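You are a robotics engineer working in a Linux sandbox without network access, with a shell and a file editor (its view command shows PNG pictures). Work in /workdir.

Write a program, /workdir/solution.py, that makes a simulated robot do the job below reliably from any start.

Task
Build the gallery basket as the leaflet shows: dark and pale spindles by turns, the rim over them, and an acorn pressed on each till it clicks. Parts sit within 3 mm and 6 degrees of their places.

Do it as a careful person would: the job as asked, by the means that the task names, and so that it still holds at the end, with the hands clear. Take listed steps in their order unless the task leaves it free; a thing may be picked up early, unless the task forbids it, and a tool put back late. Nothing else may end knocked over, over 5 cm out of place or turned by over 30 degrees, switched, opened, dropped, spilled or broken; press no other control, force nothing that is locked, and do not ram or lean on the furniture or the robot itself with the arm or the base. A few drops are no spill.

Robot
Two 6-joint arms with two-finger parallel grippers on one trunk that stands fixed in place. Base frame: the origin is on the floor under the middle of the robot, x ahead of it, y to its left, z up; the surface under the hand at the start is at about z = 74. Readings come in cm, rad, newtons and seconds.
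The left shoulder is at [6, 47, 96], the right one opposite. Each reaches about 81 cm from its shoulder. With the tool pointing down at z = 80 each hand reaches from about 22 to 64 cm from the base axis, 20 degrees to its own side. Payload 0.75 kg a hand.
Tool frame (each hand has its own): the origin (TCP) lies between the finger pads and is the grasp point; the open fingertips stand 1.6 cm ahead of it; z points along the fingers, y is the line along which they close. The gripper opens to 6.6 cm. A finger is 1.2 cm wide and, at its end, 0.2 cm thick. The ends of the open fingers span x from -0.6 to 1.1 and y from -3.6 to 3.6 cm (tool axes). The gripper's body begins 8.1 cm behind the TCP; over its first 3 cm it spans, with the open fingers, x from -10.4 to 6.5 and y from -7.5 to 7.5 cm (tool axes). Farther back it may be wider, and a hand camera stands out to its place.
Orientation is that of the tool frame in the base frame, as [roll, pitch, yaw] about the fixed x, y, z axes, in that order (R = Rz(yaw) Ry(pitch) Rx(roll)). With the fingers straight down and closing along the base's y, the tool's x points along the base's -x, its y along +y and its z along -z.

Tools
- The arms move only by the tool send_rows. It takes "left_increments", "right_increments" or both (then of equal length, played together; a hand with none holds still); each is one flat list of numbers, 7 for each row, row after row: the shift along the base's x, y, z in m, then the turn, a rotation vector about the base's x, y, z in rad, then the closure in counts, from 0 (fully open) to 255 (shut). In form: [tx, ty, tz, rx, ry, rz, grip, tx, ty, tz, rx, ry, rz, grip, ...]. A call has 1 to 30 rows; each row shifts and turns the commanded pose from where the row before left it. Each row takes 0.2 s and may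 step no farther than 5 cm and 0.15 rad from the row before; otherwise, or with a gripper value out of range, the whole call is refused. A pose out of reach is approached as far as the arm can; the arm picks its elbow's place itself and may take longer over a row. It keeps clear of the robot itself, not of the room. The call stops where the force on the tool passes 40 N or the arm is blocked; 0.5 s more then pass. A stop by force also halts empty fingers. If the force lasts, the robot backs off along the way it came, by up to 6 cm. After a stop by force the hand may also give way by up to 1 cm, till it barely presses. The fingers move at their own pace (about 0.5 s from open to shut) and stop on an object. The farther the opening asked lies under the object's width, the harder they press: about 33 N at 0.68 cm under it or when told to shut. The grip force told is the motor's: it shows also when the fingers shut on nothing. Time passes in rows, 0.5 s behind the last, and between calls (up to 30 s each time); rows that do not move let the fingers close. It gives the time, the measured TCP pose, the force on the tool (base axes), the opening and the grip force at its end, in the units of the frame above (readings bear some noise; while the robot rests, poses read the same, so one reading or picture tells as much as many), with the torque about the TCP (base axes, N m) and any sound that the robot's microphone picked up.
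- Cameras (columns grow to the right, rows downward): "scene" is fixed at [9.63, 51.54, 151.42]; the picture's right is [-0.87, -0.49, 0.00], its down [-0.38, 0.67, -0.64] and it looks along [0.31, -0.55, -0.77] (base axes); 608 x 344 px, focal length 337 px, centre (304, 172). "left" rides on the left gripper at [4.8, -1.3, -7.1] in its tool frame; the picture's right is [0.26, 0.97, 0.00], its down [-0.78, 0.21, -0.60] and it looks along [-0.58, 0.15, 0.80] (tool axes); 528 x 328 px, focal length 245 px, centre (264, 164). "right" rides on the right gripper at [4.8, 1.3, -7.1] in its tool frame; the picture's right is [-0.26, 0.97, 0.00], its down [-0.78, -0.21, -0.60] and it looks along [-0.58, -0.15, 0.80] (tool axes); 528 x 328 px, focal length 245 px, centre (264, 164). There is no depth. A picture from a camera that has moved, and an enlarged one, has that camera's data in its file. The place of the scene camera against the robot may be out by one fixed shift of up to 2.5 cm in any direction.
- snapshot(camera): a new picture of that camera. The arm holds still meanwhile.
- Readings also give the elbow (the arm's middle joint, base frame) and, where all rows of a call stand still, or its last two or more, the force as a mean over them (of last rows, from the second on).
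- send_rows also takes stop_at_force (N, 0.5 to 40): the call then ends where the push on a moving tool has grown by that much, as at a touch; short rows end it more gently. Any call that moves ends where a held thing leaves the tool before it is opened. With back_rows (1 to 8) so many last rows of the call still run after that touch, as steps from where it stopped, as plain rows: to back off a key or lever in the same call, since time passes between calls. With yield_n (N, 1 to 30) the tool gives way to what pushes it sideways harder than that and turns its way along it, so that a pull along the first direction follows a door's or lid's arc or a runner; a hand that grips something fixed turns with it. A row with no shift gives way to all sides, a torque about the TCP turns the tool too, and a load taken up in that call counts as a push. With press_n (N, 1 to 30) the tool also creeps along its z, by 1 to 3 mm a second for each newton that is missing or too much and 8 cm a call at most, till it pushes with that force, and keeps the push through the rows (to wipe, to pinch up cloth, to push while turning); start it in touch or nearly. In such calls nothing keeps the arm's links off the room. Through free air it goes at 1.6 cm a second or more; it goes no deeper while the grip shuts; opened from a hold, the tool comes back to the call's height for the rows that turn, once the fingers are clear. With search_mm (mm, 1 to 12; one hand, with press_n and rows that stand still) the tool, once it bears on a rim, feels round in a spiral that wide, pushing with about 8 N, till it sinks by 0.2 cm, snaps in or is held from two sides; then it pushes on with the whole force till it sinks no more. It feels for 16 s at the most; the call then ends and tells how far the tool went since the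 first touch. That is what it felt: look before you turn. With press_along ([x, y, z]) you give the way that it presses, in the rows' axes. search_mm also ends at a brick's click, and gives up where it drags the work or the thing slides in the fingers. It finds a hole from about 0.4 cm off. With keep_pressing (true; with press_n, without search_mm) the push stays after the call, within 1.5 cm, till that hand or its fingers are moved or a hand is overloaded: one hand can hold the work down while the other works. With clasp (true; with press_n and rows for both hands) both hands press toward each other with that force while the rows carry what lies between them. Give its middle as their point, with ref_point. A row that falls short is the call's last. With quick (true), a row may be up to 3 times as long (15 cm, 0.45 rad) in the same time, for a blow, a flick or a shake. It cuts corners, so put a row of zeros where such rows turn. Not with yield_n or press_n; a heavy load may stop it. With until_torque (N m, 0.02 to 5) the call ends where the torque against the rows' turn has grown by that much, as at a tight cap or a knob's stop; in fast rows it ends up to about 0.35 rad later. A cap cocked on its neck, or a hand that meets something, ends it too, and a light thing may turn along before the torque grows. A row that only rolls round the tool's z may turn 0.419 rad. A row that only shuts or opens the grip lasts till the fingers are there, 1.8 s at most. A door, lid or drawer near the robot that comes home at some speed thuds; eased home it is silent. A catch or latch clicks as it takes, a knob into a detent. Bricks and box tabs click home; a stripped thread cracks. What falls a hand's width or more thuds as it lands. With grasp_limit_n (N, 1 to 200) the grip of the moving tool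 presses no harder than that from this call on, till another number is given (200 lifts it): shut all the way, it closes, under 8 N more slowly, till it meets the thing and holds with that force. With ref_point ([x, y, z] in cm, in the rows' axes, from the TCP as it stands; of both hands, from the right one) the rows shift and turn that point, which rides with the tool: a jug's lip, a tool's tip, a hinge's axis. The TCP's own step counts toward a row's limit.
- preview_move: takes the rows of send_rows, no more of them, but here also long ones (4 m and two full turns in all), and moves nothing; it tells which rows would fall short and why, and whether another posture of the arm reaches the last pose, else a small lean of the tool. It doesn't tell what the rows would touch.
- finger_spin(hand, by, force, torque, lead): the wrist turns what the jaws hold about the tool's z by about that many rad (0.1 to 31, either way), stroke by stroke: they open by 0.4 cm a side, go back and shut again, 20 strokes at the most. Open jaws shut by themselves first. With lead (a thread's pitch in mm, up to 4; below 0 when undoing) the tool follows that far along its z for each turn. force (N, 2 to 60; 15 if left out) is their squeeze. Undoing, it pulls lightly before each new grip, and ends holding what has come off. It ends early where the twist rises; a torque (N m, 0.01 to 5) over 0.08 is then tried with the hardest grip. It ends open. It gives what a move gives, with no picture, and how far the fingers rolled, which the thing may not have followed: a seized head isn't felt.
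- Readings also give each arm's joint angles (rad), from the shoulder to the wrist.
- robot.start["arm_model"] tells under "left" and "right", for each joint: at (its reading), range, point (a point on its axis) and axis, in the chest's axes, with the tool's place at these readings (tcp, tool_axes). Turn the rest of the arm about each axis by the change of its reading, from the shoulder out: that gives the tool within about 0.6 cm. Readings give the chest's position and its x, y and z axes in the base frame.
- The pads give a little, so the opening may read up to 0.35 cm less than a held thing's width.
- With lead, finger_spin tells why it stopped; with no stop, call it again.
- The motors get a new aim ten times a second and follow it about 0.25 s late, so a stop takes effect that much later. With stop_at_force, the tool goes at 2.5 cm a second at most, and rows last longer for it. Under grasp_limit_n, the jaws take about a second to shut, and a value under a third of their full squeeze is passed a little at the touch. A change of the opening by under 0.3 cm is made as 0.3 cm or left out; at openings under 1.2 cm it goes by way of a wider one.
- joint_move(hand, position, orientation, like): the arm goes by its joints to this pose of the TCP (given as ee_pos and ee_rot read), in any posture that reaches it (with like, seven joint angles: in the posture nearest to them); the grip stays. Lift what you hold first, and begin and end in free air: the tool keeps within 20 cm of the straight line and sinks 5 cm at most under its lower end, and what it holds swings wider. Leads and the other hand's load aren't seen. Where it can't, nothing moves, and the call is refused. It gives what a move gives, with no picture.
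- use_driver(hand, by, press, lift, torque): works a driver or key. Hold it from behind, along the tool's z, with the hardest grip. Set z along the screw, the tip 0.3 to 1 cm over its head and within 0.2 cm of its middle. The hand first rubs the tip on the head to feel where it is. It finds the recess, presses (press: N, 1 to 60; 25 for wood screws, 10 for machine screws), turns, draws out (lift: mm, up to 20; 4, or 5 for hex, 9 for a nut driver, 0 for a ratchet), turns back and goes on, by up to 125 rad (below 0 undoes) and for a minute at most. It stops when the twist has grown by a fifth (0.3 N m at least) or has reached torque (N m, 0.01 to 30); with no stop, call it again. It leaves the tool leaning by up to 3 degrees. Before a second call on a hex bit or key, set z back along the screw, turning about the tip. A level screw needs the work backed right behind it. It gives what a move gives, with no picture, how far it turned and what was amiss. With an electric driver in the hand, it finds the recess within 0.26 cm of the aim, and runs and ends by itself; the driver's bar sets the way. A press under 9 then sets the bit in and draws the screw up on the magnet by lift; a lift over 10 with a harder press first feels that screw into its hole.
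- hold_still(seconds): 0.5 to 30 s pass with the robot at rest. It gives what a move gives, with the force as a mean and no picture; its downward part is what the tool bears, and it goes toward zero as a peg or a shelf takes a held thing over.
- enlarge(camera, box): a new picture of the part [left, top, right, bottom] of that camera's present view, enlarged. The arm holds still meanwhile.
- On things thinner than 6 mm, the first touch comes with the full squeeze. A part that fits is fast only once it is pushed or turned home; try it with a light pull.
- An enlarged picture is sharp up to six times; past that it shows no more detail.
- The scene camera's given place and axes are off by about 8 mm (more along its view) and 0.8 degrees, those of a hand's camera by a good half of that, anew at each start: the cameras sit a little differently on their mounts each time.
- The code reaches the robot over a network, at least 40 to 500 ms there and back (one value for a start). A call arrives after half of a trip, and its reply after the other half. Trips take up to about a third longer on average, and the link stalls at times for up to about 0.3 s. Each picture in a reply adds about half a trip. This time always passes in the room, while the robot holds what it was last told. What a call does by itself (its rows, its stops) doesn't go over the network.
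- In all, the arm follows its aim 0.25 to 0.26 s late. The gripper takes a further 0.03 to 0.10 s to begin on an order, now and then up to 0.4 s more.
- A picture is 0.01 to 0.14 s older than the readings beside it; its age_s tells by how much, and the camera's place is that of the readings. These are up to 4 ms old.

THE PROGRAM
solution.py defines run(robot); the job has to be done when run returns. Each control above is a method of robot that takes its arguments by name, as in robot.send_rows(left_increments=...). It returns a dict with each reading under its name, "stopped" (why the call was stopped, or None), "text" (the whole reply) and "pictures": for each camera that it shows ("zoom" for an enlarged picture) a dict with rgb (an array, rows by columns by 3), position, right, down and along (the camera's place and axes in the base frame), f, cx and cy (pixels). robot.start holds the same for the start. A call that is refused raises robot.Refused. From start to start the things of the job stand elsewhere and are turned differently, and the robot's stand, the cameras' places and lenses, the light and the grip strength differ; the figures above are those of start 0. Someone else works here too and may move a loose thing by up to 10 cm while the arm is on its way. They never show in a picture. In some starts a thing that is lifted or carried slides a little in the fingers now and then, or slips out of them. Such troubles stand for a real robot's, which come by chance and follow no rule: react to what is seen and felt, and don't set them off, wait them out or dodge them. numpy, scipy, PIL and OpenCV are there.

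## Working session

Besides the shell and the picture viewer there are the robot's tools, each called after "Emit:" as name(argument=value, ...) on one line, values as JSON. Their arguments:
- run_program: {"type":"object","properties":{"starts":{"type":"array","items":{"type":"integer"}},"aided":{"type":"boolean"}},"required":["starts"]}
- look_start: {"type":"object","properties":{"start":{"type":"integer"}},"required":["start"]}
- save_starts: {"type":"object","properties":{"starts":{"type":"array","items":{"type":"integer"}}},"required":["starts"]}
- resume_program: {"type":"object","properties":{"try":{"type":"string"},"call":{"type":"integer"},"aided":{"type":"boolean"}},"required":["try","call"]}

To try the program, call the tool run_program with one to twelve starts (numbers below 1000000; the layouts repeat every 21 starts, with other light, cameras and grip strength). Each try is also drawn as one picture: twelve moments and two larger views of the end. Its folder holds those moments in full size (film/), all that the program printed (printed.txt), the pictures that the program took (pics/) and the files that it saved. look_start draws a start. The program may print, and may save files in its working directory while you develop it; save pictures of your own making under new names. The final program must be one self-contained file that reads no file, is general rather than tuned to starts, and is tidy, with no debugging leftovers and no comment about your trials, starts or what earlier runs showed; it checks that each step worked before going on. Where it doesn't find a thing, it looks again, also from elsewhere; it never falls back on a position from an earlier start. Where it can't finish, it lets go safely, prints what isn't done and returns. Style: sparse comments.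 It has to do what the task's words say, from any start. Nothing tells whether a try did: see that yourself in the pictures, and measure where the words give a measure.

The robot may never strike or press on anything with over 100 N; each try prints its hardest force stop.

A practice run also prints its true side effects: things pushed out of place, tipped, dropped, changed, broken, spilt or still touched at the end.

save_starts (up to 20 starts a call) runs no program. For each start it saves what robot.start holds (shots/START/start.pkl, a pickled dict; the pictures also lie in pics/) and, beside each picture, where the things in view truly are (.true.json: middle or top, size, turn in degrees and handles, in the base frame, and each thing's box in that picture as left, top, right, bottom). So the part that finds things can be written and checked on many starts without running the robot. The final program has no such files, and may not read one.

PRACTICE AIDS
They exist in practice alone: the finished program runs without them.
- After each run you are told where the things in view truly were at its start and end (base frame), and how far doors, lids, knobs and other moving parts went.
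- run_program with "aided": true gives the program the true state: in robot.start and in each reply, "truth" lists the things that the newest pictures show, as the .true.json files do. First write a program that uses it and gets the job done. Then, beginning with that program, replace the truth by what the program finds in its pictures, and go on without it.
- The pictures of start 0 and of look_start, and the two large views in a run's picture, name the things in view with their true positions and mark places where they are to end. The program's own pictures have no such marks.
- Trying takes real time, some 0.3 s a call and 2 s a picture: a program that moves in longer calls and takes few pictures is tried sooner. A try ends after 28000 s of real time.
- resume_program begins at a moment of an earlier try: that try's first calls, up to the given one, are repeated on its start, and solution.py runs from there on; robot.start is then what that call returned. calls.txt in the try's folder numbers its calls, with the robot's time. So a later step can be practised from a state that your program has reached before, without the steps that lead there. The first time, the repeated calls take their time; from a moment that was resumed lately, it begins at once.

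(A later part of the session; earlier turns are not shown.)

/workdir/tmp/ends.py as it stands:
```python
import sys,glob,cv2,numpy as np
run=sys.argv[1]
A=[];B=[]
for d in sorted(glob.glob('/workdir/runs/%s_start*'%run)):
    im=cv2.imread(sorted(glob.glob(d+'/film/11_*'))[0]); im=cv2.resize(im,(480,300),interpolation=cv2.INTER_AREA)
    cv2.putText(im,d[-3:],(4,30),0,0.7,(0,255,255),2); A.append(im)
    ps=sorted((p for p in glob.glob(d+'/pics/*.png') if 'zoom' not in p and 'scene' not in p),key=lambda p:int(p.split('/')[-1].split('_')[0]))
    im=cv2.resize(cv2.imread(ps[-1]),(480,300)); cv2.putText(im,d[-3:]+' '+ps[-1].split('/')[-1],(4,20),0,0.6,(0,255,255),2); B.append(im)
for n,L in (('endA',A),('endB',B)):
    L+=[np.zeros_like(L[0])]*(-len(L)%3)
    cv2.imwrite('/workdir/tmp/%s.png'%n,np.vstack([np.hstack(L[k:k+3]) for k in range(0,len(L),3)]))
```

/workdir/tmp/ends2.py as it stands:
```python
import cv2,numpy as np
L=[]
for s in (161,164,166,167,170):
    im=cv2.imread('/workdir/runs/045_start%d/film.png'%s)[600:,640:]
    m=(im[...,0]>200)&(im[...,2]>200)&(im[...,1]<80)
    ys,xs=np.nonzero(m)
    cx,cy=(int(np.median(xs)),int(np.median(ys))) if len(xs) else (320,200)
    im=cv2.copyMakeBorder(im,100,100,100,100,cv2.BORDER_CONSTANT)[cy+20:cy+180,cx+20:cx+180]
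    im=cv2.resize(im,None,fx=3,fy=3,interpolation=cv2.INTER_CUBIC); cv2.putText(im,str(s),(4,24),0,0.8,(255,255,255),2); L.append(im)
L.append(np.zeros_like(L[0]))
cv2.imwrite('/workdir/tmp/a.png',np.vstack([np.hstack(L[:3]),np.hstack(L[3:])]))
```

View /workdir/tmp/a.png

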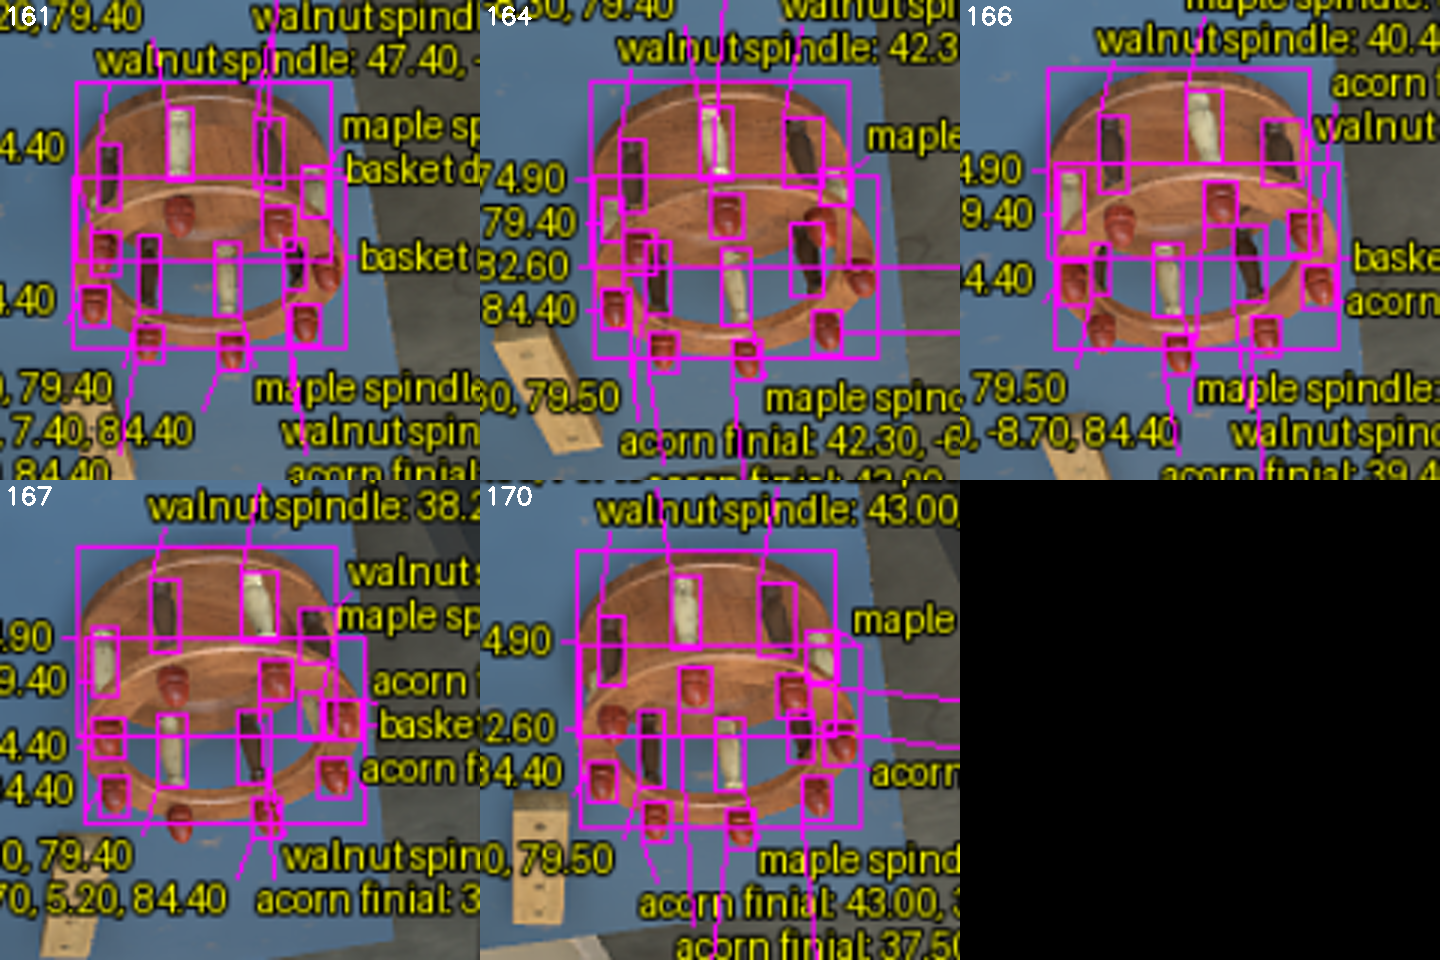

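Emit:
run_program(starts=[173,174,175,176,177,178,179,180,181])

```text
start 173: the program ran to its end; ended at 1713 s after 1147 calls; force stops 0; side effects: none; picture: runs/046_start173/film.png
truly, at the start (base frame, cm): basket dish middle [43.1, 17.3, 74.9], turned -89.0 degrees; walnut spindle middle [48.9, -4.8, 79.6], turned 88.0 degrees; maple spindle middle [49.8, 47.4, 79.6], turned 78.0 degrees; walnut spindle middle [48.8, -9.8, 79.6], turned 88.0 degrees; maple spindle middle [48.8, 42.5, 79.6], turned 78.0 degrees; walnut spindle middle [48.6, -14.8, 79.6], turned 88.0 degrees; maple spindle middle [47.7, 37.6, 79.6], turned 78.0 degrees; walnut spindle middle [48.4, -19.8, 79.6], turned 88.0 degrees; maple spindle middle [46.7, 32.7, 79.6], turned 78.0 degrees; basket rim middle [28.8, 38.9, 74.6], turned 170.0 degrees; acorn finial middle [54.5, 0.6, 74.9], turned 37.0 degrees; acorn finial middle [59.1, -5.7, 74.9], turned -33.0 degrees; acorn finial middle [37.8, -9.0, 74.9], turned -7.0 degrees; acorn finial middle [65.6, -18.0, 74.9], turned -59.0 degrees; acorn finial middle [49.8, 1.6, 74.9], turned 100.0 degrees; acorn finial middle [28.3, -1.0, 74.9], turned 16.0 degrees
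truly, at the end (base frame, cm): basket dish middle [34.2, -2.0, 74.9], turned -113.0 degrees; walnut spindle middle [41.5, 0.8, 79.5], turned 97.0 degrees; maple spindle middle [27.0, 1.1, 79.4], turned 8.0 degrees; walnut spindle middle [31.3, 5.2, 79.4], turned 109.0 degrees; maple spindle middle [37.3, 5.1, 79.4], turned 27.0 degrees; walnut spindle middle [37.1, -9.3, 79.4], turned 100.0 degrees; maple spindle middle [31.1, -9.2, 79.4], turned 18.0 degrees; walnut spindle middle [26.9, -4.9, 79.5], turned 107.0 degrees; maple spindle middle [41.4, -5.1, 79.4], turned 42.0 degrees; basket rim middle [34.2, -2.0, 82.6], turned 67.0 degrees; acorn finial middle [26.9, -4.9, 84.4], turned 22.0 degrees; acorn finial middle [37.1, -9.3, 84.4], turned -128.0 degrees; acorn finial middle [41.5, 0.9, 84.4], turned 142.0 degrees; acorn finial middle [41.4, -5.1, 84.4], turned -25.0 degrees; acorn finial middle [27.0, 1.1, 84.4], turned 21.0 degrees; acorn finial middle [37.3, 5.1, 84.4], turned -18.0 degrees
Setback: the acorn part is not where it was

start 174: the program ran to its end; ended at 1703 s after 1041 calls; force stops 0; side effects: none; picture: runs/046_start174/film.png
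truly, at the start (base frame, cm): basket dish middle [37.7, 12.3, 74.9], turned 177.0 degrees; walnut spindle middle [51.8, -5.7, 79.6], turned 90.0 degrees; maple spindle middle [54.0, 37.5, 79.6], turned 93.0 degrees; walnut spindle middle [51.8, -10.7, 79.6], turned 90.0 degrees; maple spindle middle [54.2, 32.5, 79.6], turned 93.0 degrees; walnut spindle middle [51.9, -15.7, 79.6], turned 90.0 degrees; maple spindle middle [54.5, 27.6, 79.6], turned 93.0 degrees; walnut spindle middle [51.9, -20.7, 79.6], turned 90.0 degrees; maple spindle middle [54.8, 22.6, 79.6], turned 93.0 degrees; basket rim middle [36.9, 35.0, 74.6], turned 75.0 degrees; acorn finial middle [56.5, 9.4, 74.9], turned -81.0 degrees; acorn finial middle [59.0, 0.3, 74.9], turned 10.0 degrees; acorn finial middle [35.6, -8.9, 74.9], turned 162.0 degrees; acorn finial middle [31.0, -19.8, 74.9], turned -75.0 degrees; acorn finial middle [27.8, -33.9, 74.9], turned 139.0 degrees; acorn finial middle [42.9, -8.5, 74.9], turned 52.0 degrees
truly, at the end (base frame, cm): basket dish middle [34.4, -1.2, 74.9], turned 172.0 degrees; walnut spindle middle [40.6, 3.5, 79.5], turned 112.0 degrees; maple spindle middle [35.5, 6.6, 79.4], turned 44.0 degrees; walnut spindle middle [29.7, 5.1, 79.4], turned 121.0 degrees; walnut spindle middle [39.0, -7.4, 79.4], turned 101.0 degrees; maple spindle middle [42.1, -2.3, 79.4], turned 62.0 degrees; walnut spindle middle [28.1, -5.8, 79.4], turned 122.0 degrees; maple spindle middle [33.3, -8.9, 79.4], turned 55.0 degrees; basket rim middle [34.4, -1.2, 82.6], turned 37.0 degrees; acorn finial middle [35.5, 6.6, 84.4], turned -41.0 degrees; acorn finial middle [40.6, 3.5, 84.4], turned -107.0 degrees; acorn finial middle [29.7, 5.1, 84.4], turned 8.0 degrees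; acorn finial middle [33.3, -8.9, 84.4], turned 6.0 degrees; acorn finial middle [26.7, 0.0, 84.4], turned 4.0 degrees; acorn finial middle [42.1, -2.3, 84.4], turned 0.0 degrees; acorn finial middle [28.1, -5.8, 84.4], turned 151.0 degrees

start 175: the program ran to its end; ended at 1591 s after 1041 calls; force stops 0; side effects: none; picture: runs/046_start175/film.png
truly, at the start (base frame, cm): basket dish middle [41.8, 7.4, 74.9], turned -96.0 degrees; walnut spindle middle [56.8, -1.1, 79.6], turned 90.0 degrees; maple spindle middle [55.0, 37.7, 79.6], turned 87.0 degrees; walnut spindle middle [56.7, -6.1, 79.6], turned 90.0 degrees; maple spindle middle [54.8, 32.7, 79.6], turned 87.0 degrees; walnut spindle middle [56.7, -11.1, 79.6], turned 90.0 degrees; maple spindle middle [54.5, 27.7, 79.6], turned 87.0 degrees; walnut spindle middle [56.6, -16.1, 79.6], turned 90.0 degrees; maple spindle middle [54.2, 22.7, 79.6], turned 87.0 degrees; basket rim middle [30.0, 34.8, 74.6], turned 58.0 degrees; acorn finial middle [41.4, -29.2, 74.9], turned -58.0 degrees; acorn finial middle [46.9, -13.6, 74.9], turned -163.0 degrees; acorn finial middle [49.9, -23.0, 74.9], turned 37.0 degrees; acorn finial middle [34.6, -7.2, 74.9], turned 82.0 degrees; acorn finial middle [26.9, -12.8, 74.9], turned -172.0 degrees; acorn finial middle [29.1, -6.0, 74.9], turned 37.0 degrees
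truly, at the end (base frame, cm): basket dish middle [35.5, -2.5, 74.9], turned -115.0 degrees; walnut spindle middle [42.8, 0.2, 79.5], turned 112.0 degrees; walnut spindle middle [32.8, 4.8, 79.4], turned 110.0 degrees; maple spindle middle [38.8, 4.6, 79.4], turned 52.0 degrees; walnut spindle middle [38.2, -9.8, 79.4], turned 96.0 degrees; maple spindle middle [32.3, -9.6, 79.4], turned 37.0 degrees; walnut spindle middle [28.2, -5.2, 79.5], turned 122.0 degrees; maple spindle middle [42.6, -5.8, 79.4], turned 56.0 degrees; basket rim middle [35.5, -2.5, 82.6], turned -25.0 degrees; acorn finial middle [32.3, -9.6, 84.4], turned 104.0 degrees; acorn finial middle [42.6, -5.8, 84.4], turned 6.0 degrees; acorn finial middle [38.2, -9.8, 84.4], turned -18.0 degrees; acorn finial middle [32.8, 4.8, 84.4], turned -150.0 degrees; acorn finial middle [42.8, 0.2, 84.4], turned 6.0 degrees; acorn finial middle [28.2, -5.2, 84.4], turned -26.0 degrees; acorn finial middle [28.4, 0.7, 84.4], turned 176.0 degrees
Setback: the right arm did not get through: stopped in row 3 (right hand): the held thing left the tool; the commanded pose is now the measured one

start 176: the program ran to its end; ended at 1368 s after 1050 calls; force stops 0; side effects: none; picture: runs/046_start176/film.png
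truly, at the start (base frame, cm): basket dish middle [37.0, 12.1, 74.9], turned 2.0 degrees; walnut spindle middle [58.4, 1.0, 79.6], turned 91.0 degrees; maple spindle middle [56.9, 43.3, 79.6], turned 79.0 degrees; walnut spindle middle [58.4, -4.0, 79.6], turned 91.0 degrees; maple spindle middle [55.9, 38.4, 79.6], turned 79.0 degrees; walnut spindle middle [58.5, -9.0, 79.6], turned 91.0 degrees; maple spindle middle [55.0, 33.5, 79.6], turned 79.0 degrees; walnut spindle middle [58.6, -14.0, 79.6], turned 91.0 degrees; maple spindle middle [54.0, 28.6, 79.6], turned 79.0 degrees; basket rim middle [36.9, 39.2, 74.6], turned -82.0 degrees; acorn finial middle [50.5, 8.2, 74.9], turned 114.0 degrees; acorn finial middle [43.9, -17.9, 74.9], turned 90.0 degrees; acorn finial middle [37.1, -1.2, 74.9], turned 24.0 degrees; acorn finial middle [51.9, -15.2, 74.9], turned 146.0 degrees; acorn finial middle [41.3, -11.9, 74.9], turned -71.0 degrees; acorn finial middle [47.1, -9.7, 74.9], turned 74.0 degrees
truly, at the end (base frame, cm): basket dish middle [36.0, -1.3, 74.9], turned 11.0 degrees; walnut spindle middle [37.5, -8.9, 79.4], turned 73.0 degrees; maple spindle middle [29.6, 3.1, 79.4], turned 18.0 degrees; walnut spindle middle [34.6, 6.4, 79.4], turned 111.0 degrees; maple spindle middle [40.4, 5.2, 79.5], turned 37.0 degrees; maple spindle middle [31.7, -7.7, 79.5], turned 18.0 degrees; walnut spindle middle [28.4, -2.7, 79.4], turned 122.0 degrees; maple spindle middle [42.4, -5.7, 79.4], turned 41.0 degrees; basket rim middle [36.0, -1.2, 82.6], turned -169.0 degrees; acorn finial middle [34.6, 6.4, 84.4], turned 74.0 degrees; acorn finial middle [42.4, -5.7, 84.4], turned -56.0 degrees; acorn finial middle [43.7, 0.2, 84.4], turned -12.0 degrees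; acorn finial middle [40.4, 5.2, 84.4], turned 96.0 degrees; acorn finial middle [28.4, -2.7, 84.4], turned 138.0 degrees; acorn finial middle [29.6, 3.1, 84.4], turned 18.0 degrees; acorn finial middle [37.5, -8.9, 84.4], turned -40.0 degrees

start 177: the program ran to its end; ended at 1630 s after 1296 calls; force stops 0; side effects: none; picture: runs/046_start177/film.png
truly, at the start (base frame, cm): basket dish middle [45.7, 13.8, 74.9], turned -172.0 degrees; walnut spindle middle [56.7, -5.1, 79.6], turned 83.0 degrees; maple spindle middle [57.4, 44.2, 79.6], turned 95.0 degrees; walnut spindle middle [56.2, -10.0, 79.6], turned 83.0 degrees; maple spindle middle [57.8, 39.2, 79.6], turned 95.0 degrees; walnut spindle middle [55.6, -15.0, 79.6], turned 83.0 degrees; maple spindle middle [58.3, 34.2, 79.6], turned 95.0 degrees; walnut spindle middle [55.0, -19.9, 79.6], turned 83.0 degrees; maple spindle middle [58.8, 29.3, 79.6], turned 95.0 degrees; basket rim middle [43.4, 38.9, 74.6], turned -96.0 degrees; acorn finial middle [63.3, -3.4, 74.9], turned -57.0 degrees; acorn finial middle [44.1, -17.9, 74.9], turned -89.0 degrees; acorn finial middle [68.8, -30.9, 74.9], turned 51.0 degrees; acorn finial middle [52.5, -28.7, 74.9], turned -94.0 degrees; acorn finial middle [37.7, -13.5, 74.9], turned 58.0 degrees; acorn finial middle [34.7, -32.9, 74.9], turned -109.0 degrees
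truly, at the end (base frame, cm): basket dish middle [41.7, -1.0, 74.9], turned 179.0 degrees; walnut spindle middle [47.3, 4.4, 79.4], turned 94.0 degrees; maple spindle middle [49.5, -1.1, 79.4], turned 47.0 degrees; walnut spindle middle [36.3, 4.7, 79.4], turned 104.0 degrees; maple spindle middle [41.9, 6.8, 79.5], turned 41.0 degrees; walnut spindle middle [47.1, -6.6, 79.4], turned 92.0 degrees; maple spindle middle [33.9, -0.8, 79.4], turned 55.0 degrees; walnut spindle middle [36.1, -6.4, 79.4], turned 98.0 degrees; maple spindle middle [41.5, -8.7, 79.5], turned 48.0 degrees; basket rim middle [41.7, -0.9, 82.6], turned 179.0 degrees; acorn finial middle [47.3, 4.4, 84.4], turned -53.0 degrees; acorn finial middle [36.1, -6.4, 84.4], turned -22.0 degrees; acorn finial middle [41.9, 6.8, 84.4], turned -106.0 degrees; acorn finial middle [47.1, -6.6, 84.4], turned 121.0 degrees; acorn finial middle [49.5, -1.1, 84.4], turned 23.0 degrees; acorn finial middle [41.5, -8.7, 84.4], turned 91.0 degrees
Setback: the acorn part cannot be taken where it lies
Setback: the rim part does not go all the way down
Setback: the acorn part is not where it was

start 178: the program ran to its end; ended at 2025 s after 1267 calls; force stops 0; side effects: none; picture: runs/046_start178/film.png
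truly, at the start (base frame, cm): basket dish middle [53.6, 5.9, 74.9], turned -90.0 degrees; walnut spindle middle [50.8, -9.5, 79.6], turned 99.0 degrees; maple spindle middle [62.6, 39.2, 79.6], turned 85.0 degrees; walnut spindle middle [51.6, -14.5, 79.6], turned 99.0 degrees; maple spindle middle [62.2, 34.2, 79.6], turned 85.0 degrees; walnut spindle middle [52.4, -19.4, 79.6], turned 99.0 degrees; maple spindle middle [61.8, 29.2, 79.6], turned 85.0 degrees; walnut spindle middle [53.2, -24.3, 79.6], turned 99.0 degrees; maple spindle middle [61.4, 24.3, 79.6], turned 85.0 degrees; basket rim middle [44.0, 36.3, 74.6], turned 168.0 degrees; acorn finial middle [66.6, 12.4, 74.9], turned 158.0 degrees; acorn finial middle [47.6, -32.9, 74.9], turned -33.0 degrees; acorn finial middle [67.0, -32.7, 74.9], turned 32.0 degrees; acorn finial middle [38.5, 10.4, 74.9], turned 156.0 degrees; acorn finial middle [40.6, -11.6, 74.9], turned 145.0 degrees; acorn finial middle [44.5, -18.8, 74.9], turned 133.0 degrees
truly, at the end (base frame, cm): basket dish middle [41.9, 1.8, 74.9], turned -96.0 degrees; walnut spindle middle [37.0, 7.9, 79.4], turned 144.0 degrees; maple spindle middle [42.7, 9.6, 79.4], turned 56.0 degrees; walnut spindle middle [46.9, -4.2, 79.4], turned 103.0 degrees; maple spindle middle [34.2, 2.6, 79.4], turned 50.0 degrees; walnut spindle middle [35.9, -3.1, 79.4], turned 127.0 degrees; maple spindle middle [49.7, 1.1, 79.4], turned 59.0 degrees; walnut spindle middle [47.9, 6.8, 79.5], turned 128.0 degrees; maple spindle middle [41.2, -5.9, 79.4], turned 55.0 degrees; basket rim middle [41.9, 1.8, 82.6], turned 85.0 degrees; acorn finial middle [42.7, 9.6, 84.4], turned -50.0 degrees; acorn finial middle [35.9, -3.1, 84.4], turned -20.0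 degrees; acorn finial middle [49.7, 1.1, 84.4], turned -31.0 degrees; acorn finial middle [37.0, 7.9, 84.4], turned -127.0 degrees; acorn finial middle [41.2, -5.9, 84.4], turned 92.0 degrees; acorn finial middle [34.2, 2.6, 84.4], turned -158.0 degrees
Setback: the acorn part is not where it was
Setback: the acorn part is not where it was
Setback: the left arm did not get through: stopped in row 1 (left hand): the held thing left the tool; the commanded pose is now the measured one

start 179: the program ran to its end; ended at 1634 s after 1097 calls; force stops 0; side effects: none; picture: runs/046_start179/film.png
truly, at the start (base frame, cm): basket dish middle [44.4, 12.1, 74.9], turned -92.0 degrees; walnut spindle middle [46.6, -2.5, 79.6], turned 111.0 degrees; maple spindle middle [51.2, 43.1, 79.6], turned 87.0 degrees; walnut spindle middle [48.4, -7.2, 79.6], turned 111.0 degrees; maple spindle middle [50.9, 38.1, 79.6], turned 87.0 degrees; walnut spindle middle [50.1, -11.8, 79.6], turned 111.0 degrees; maple spindle middle [50.7, 33.1, 79.6], turned 87.0 degrees; walnut spindle middle [51.9, -16.5, 79.6], turned 111.0 degrees; maple spindle middle [50.4, 28.1, 79.6], turned 87.0 degrees; basket rim middle [33.3, 42.2, 74.6], turned -92.0 degrees; acorn finial middle [63.0, -9.2, 74.9], turned 95.0 degrees; acorn finial middle [39.8, 27.3, 74.9], turned -68.0 degrees; acorn finial middle [40.2, -18.1, 74.9], turned -79.0 degrees; acorn finial middle [46.7, -27.7, 74.9], turned -165.0 degrees; acorn finial middle [28.7, 8.6, 74.9], turned -154.0 degrees; acorn finial middle [35.6, -11.1, 74.9], turned -96.0 degrees
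truly, at the end (base frame, cm): basket dish middle [31.1, 1.8, 74.9], turned -119.0 degrees; maple spindle middle [24.3, 5.6, 79.4], turned 44.0 degrees; walnut spindle middle [29.0, 9.3, 79.4], turned 134.0 degrees; maple spindle middle [34.9, 8.6, 79.4], turned 45.0 degrees; walnut spindle middle [33.3, -5.7, 79.4], turned 133.0 degrees; maple spindle middle [27.3, -5.0, 79.4], turned 45.0 degrees; walnut spindle middle [23.6, -0.3, 79.4], turned 91.0 degrees; maple spindle middle [37.9, -2.0, 79.4], turned 52.0 degrees; basket rim middle [31.1, 1.8, 82.6], turned -119.0 degrees; acorn finial middle [38.6, 4.0, 84.4], turned 147.0 degrees; acorn finial middle [29.0, 9.3, 84.4], turned -118.0 degrees; acorn finial middle [33.3, -5.7, 84.4], turned 102.0 degrees; acorn finial middle [34.9, 8.6, 84.4], turned -24.0 degrees; acorn finial middle [24.3, 5.6, 84.4], turned -78.0 degrees; acorn finial middle [27.3, -5.0, 84.4], turned 101.0 degrees; acorn finial middle [23.6, -0.3, 84.4], turned 13.0 degrees

start 180: the program ran to its end; ended at 1578 s after 1091 calls; force stops 0; side effects: none; picture: runs/046_start180/film.png
truly, at the start (base frame, cm): basket dish middle [40.5, 13.8, 74.9], turned 88.0 degrees; walnut spindle middle [51.9, -14.5, 79.6], turned 108.0 degrees; maple spindle middle [56.5, 37.2, 79.6], turned 94.0 degrees; walnut spindle middle [53.4, -19.3, 79.6], turned 108.0 degrees; maple spindle middle [56.9, 32.3, 79.6], turned 94.0 degrees; walnut spindle middle [54.9, -24.1, 79.6], turned 108.0 degrees; maple spindle middle [57.3, 27.3, 79.6], turned 94.0 degrees; walnut spindle middle [56.4, -28.8, 79.6], turned 108.0 degrees; maple spindle middle [57.6, 22.3, 79.6], turned 94.0 degrees; basket rim middle [37.3, 34.4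, 74.6], turned 178.0 degrees; acorn finial middle [57.0, 5.0, 74.9], turned -41.0 degrees; acorn finial middle [60.0, 10.8, 74.9], turned 131.0 degrees; acorn finial middle [31.9, -4.0, 74.9], turned -77.0 degrees; acorn finial middle [43.7, -10.1, 74.9], turned 77.0 degrees; acorn finial middle [36.2, -26.6, 74.9], turned 176.0 degrees; acorn finial middle [32.6, -12.4, 74.9], turned -36.0 degrees
truly, at the end (base frame, cm): basket dish middle [37.4, -0.5, 74.9], turned 83.0 degrees; walnut spindle middle [43.6, 4.2, 79.4], turned 124.0 degrees; maple spindle middle [38.4, 7.2, 79.4], turned 58.0 degrees; walnut spindle middle [32.7, 5.7, 79.4], turned 138.0 degrees; maple spindle middle [29.7, 0.5, 79.5], turned 48.0 degrees; walnut spindle middle [42.2, -6.7, 79.4], turned 120.0 degrees; maple spindle middle [45.1, -1.5, 79.5], turned 64.0 degrees; walnut spindle middle [31.2, -5.3, 79.4], turned 137.0 degrees; maple spindle middle [36.4, -8.2, 79.4], turned 52.0 degrees; basket rim middle [37.4, -0.5, 82.6], turned 172.0 degrees; acorn finial middle [43.6, 4.2, 84.4], turned -4.0 degrees; acorn finial middle [32.7, 5.7, 84.4], turned -129.0 degrees; acorn finial middle [36.4, -8.2, 84.4], turned 133.0 degrees; acorn finial middle [38.4, 7.2, 84.4], turned -4.0 degrees; acorn finial middle [42.2, -6.7, 84.4], turned 53.0 degrees; acorn finial middle [31.2, -5.3, 84.4], turned 87.0 degrees
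Setback: the acorn part is not where it was

start 181: the program ran to its end; ended at 1500 s after 1149 calls; force stops 0; side effects: none; picture: runs/046_start181/film.png
truly, at the start (base frame, cm): basket dish middle [43.1, 9.3, 74.9], turned -90.0 degrees; walnut spindle middle [41.0, -10.3, 79.6], turned 100.0 degrees; maple spindle middle [53.7, 41.0, 79.6], turned 75.0 degrees; walnut spindle middle [41.9, -15.2, 79.6], turned 100.0 degrees; maple spindle middle [52.4, 36.1, 79.6], turned 75.0 degrees; walnut spindle middle [42.8, -20.1, 79.6], turned 100.0 degrees; maple spindle middle [51.1, 31.3, 79.6], turned 75.0 degrees; walnut spindle middle [43.7, -25.0, 79.6], turned 100.0 degrees; maple spindle middle [49.8, 26.5, 79.6], turned 75.0 degrees; basket rim middle [34.7, 36.1, 74.6], turned -9.0 degrees; acorn finial middle [27.2, -6.0, 74.9], turned -169.0 degrees; acorn finial middle [51.4, -18.7, 74.9], turned -89.0 degrees; acorn finial middle [52.3, -10.5, 74.9], turned 79.0 degrees; acorn finial middle [29.5, 9.7, 74.9], turned 115.0 degrees; acorn finial middle [25.8, -26.7, 74.9], turned -142.0 degrees; acorn finial middle [34.3, -30.3, 74.9], turned -176.0 degrees
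truly, at the end (base frame, cm): basket dish middle [32.6, 0.0, 74.9], turned -95.0 degrees; walnut spindle middle [38.6, 5.0, 79.5], turned 104.0 degrees; maple spindle middle [33.3, 7.8, 79.4], turned 27.0 degrees; walnut spindle middle [27.6, 6.0, 79.5], turned 125.0 degrees; maple spindle middle [24.8, 0.7, 79.4], turned 33.0 degrees; walnut spindle middle [37.5, -6.0, 79.4], turned 127.0 degrees; maple spindle middle [40.3, -0.7, 79.4], turned 22.0 degrees; walnut spindle middle [26.5, -5.0, 79.4], turned 138.0 degrees; maple spindle middle [31.8, -7.7, 79.5], turned 44.0 degrees; basket rim middle [32.6, 0.0, 82.6], turned -50.0 degrees; acorn finial middle [38.6, 5.0, 84.4], turned 8.0 degrees; acorn finial middle [26.5, -5.0, 84.4], turned -43.0 degrees; acorn finial middle [31.8, -7.7, 84.4], turned -69.0 degrees; acorn finial middle [27.6, 6.0, 84.4], turned -66.0 degrees; acorn finial middle [37.5, -6.0, 84.4], turned -34.0 degrees; acorn finial middle [24.8, 0.7, 84.4], turned 122.0 degrees
```

```bash
cd /workdir && python3 tmp/ends.py 046 && sed -i 's/(161,164,166,167,170)/range(173,182)/; s/045_start/046_start/; s/^L.append(np.zeros_like(L\[0\]))$//; s/np.vstack(\[np.hstack(L\[:3\]),np.hstack(L\[3:\])\])/np.vstack([np.hstack(L[k:k+3]) for k in (0,3,6)])/' tmp/ends2.py && python3 tmp/ends2.py; cmp solution.py runs/046_start181/solution.py && echo same; for s in 175 178; do grep -v "send_rows$\|enlarge$\|snapshot$" runs/046_start$s/calls.txt | head; done
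```

```text
same
```

View /workdir/tmp/endA.png

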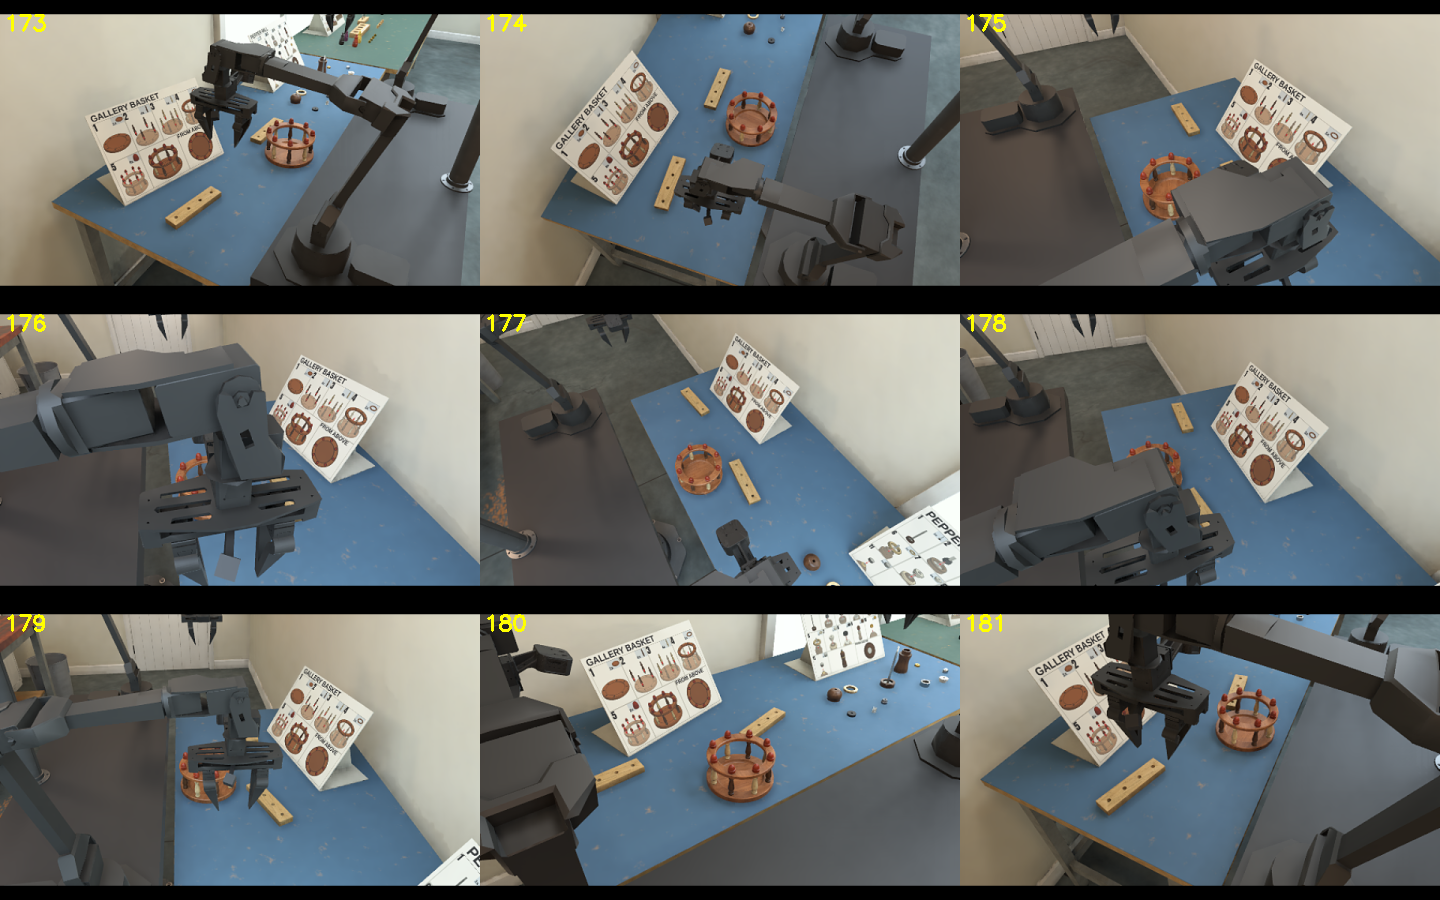

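View /workdir/tmp/a.png

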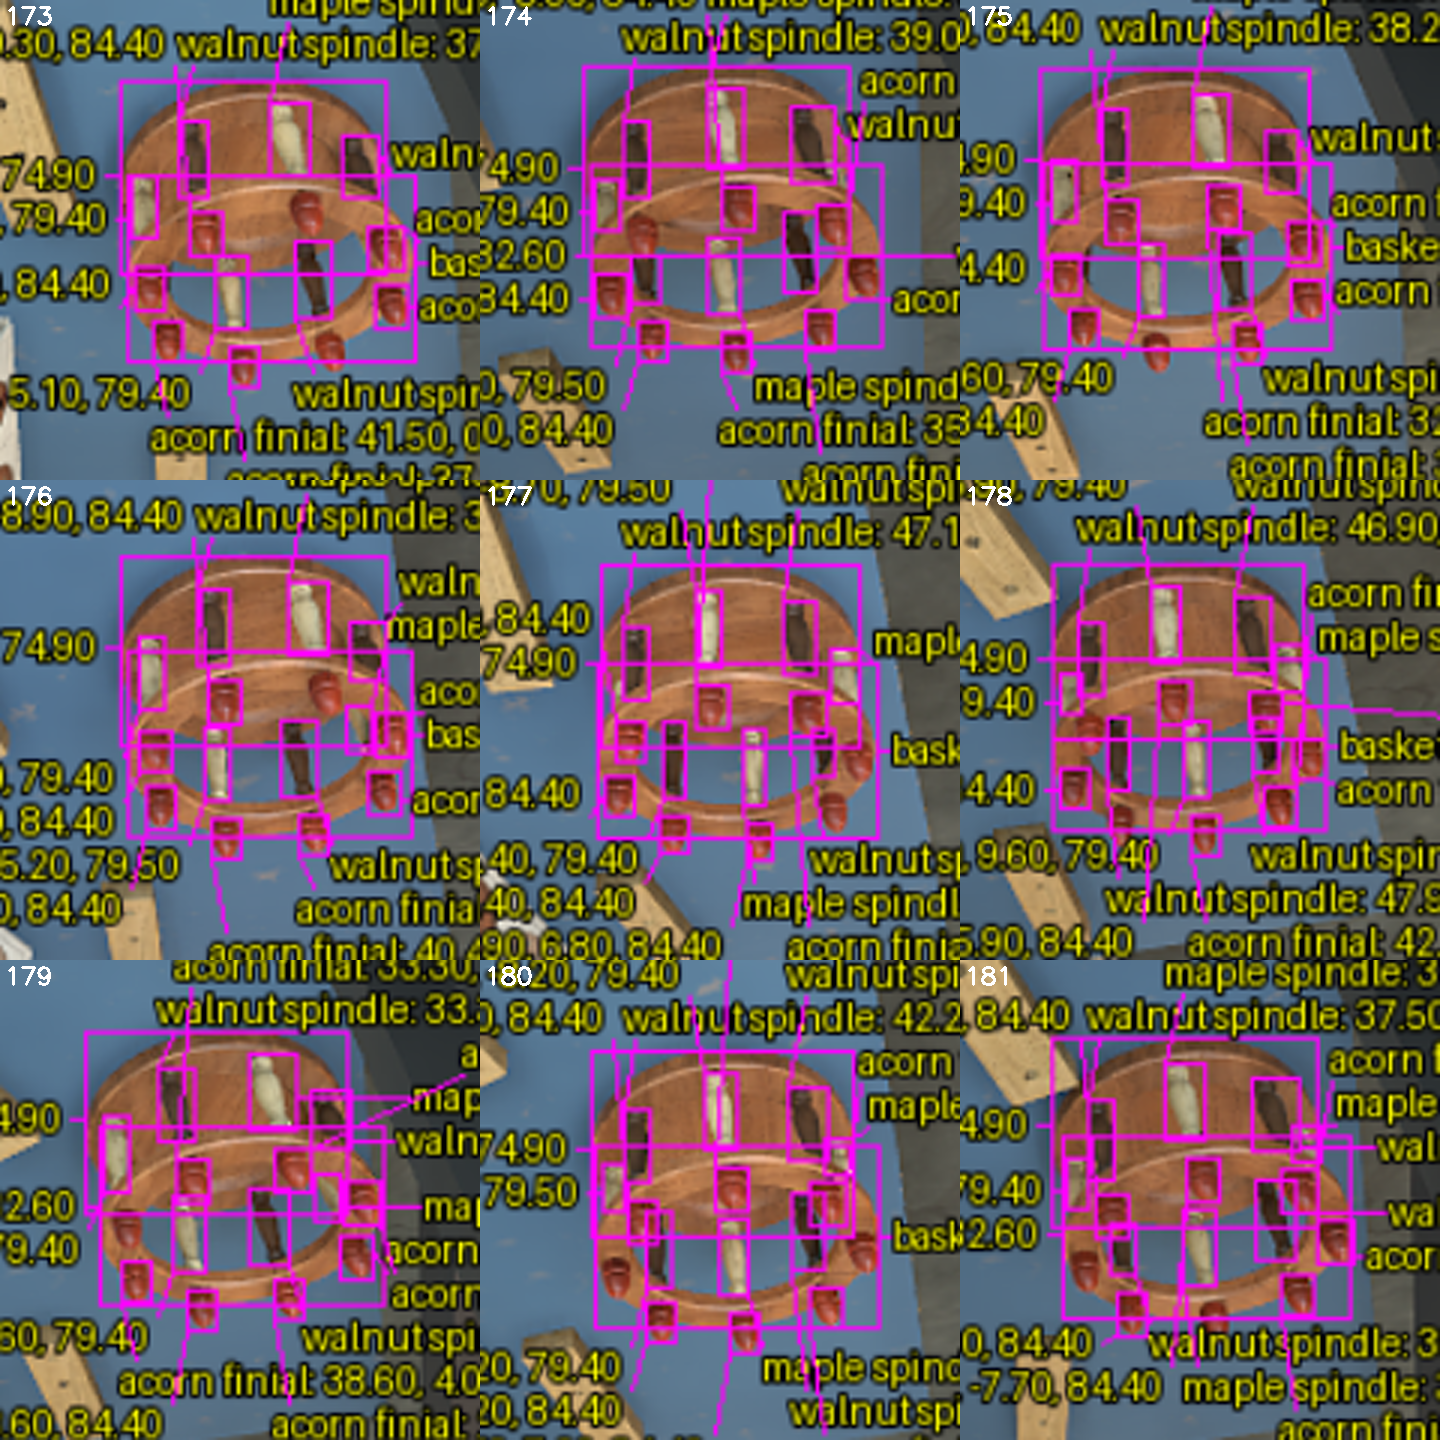

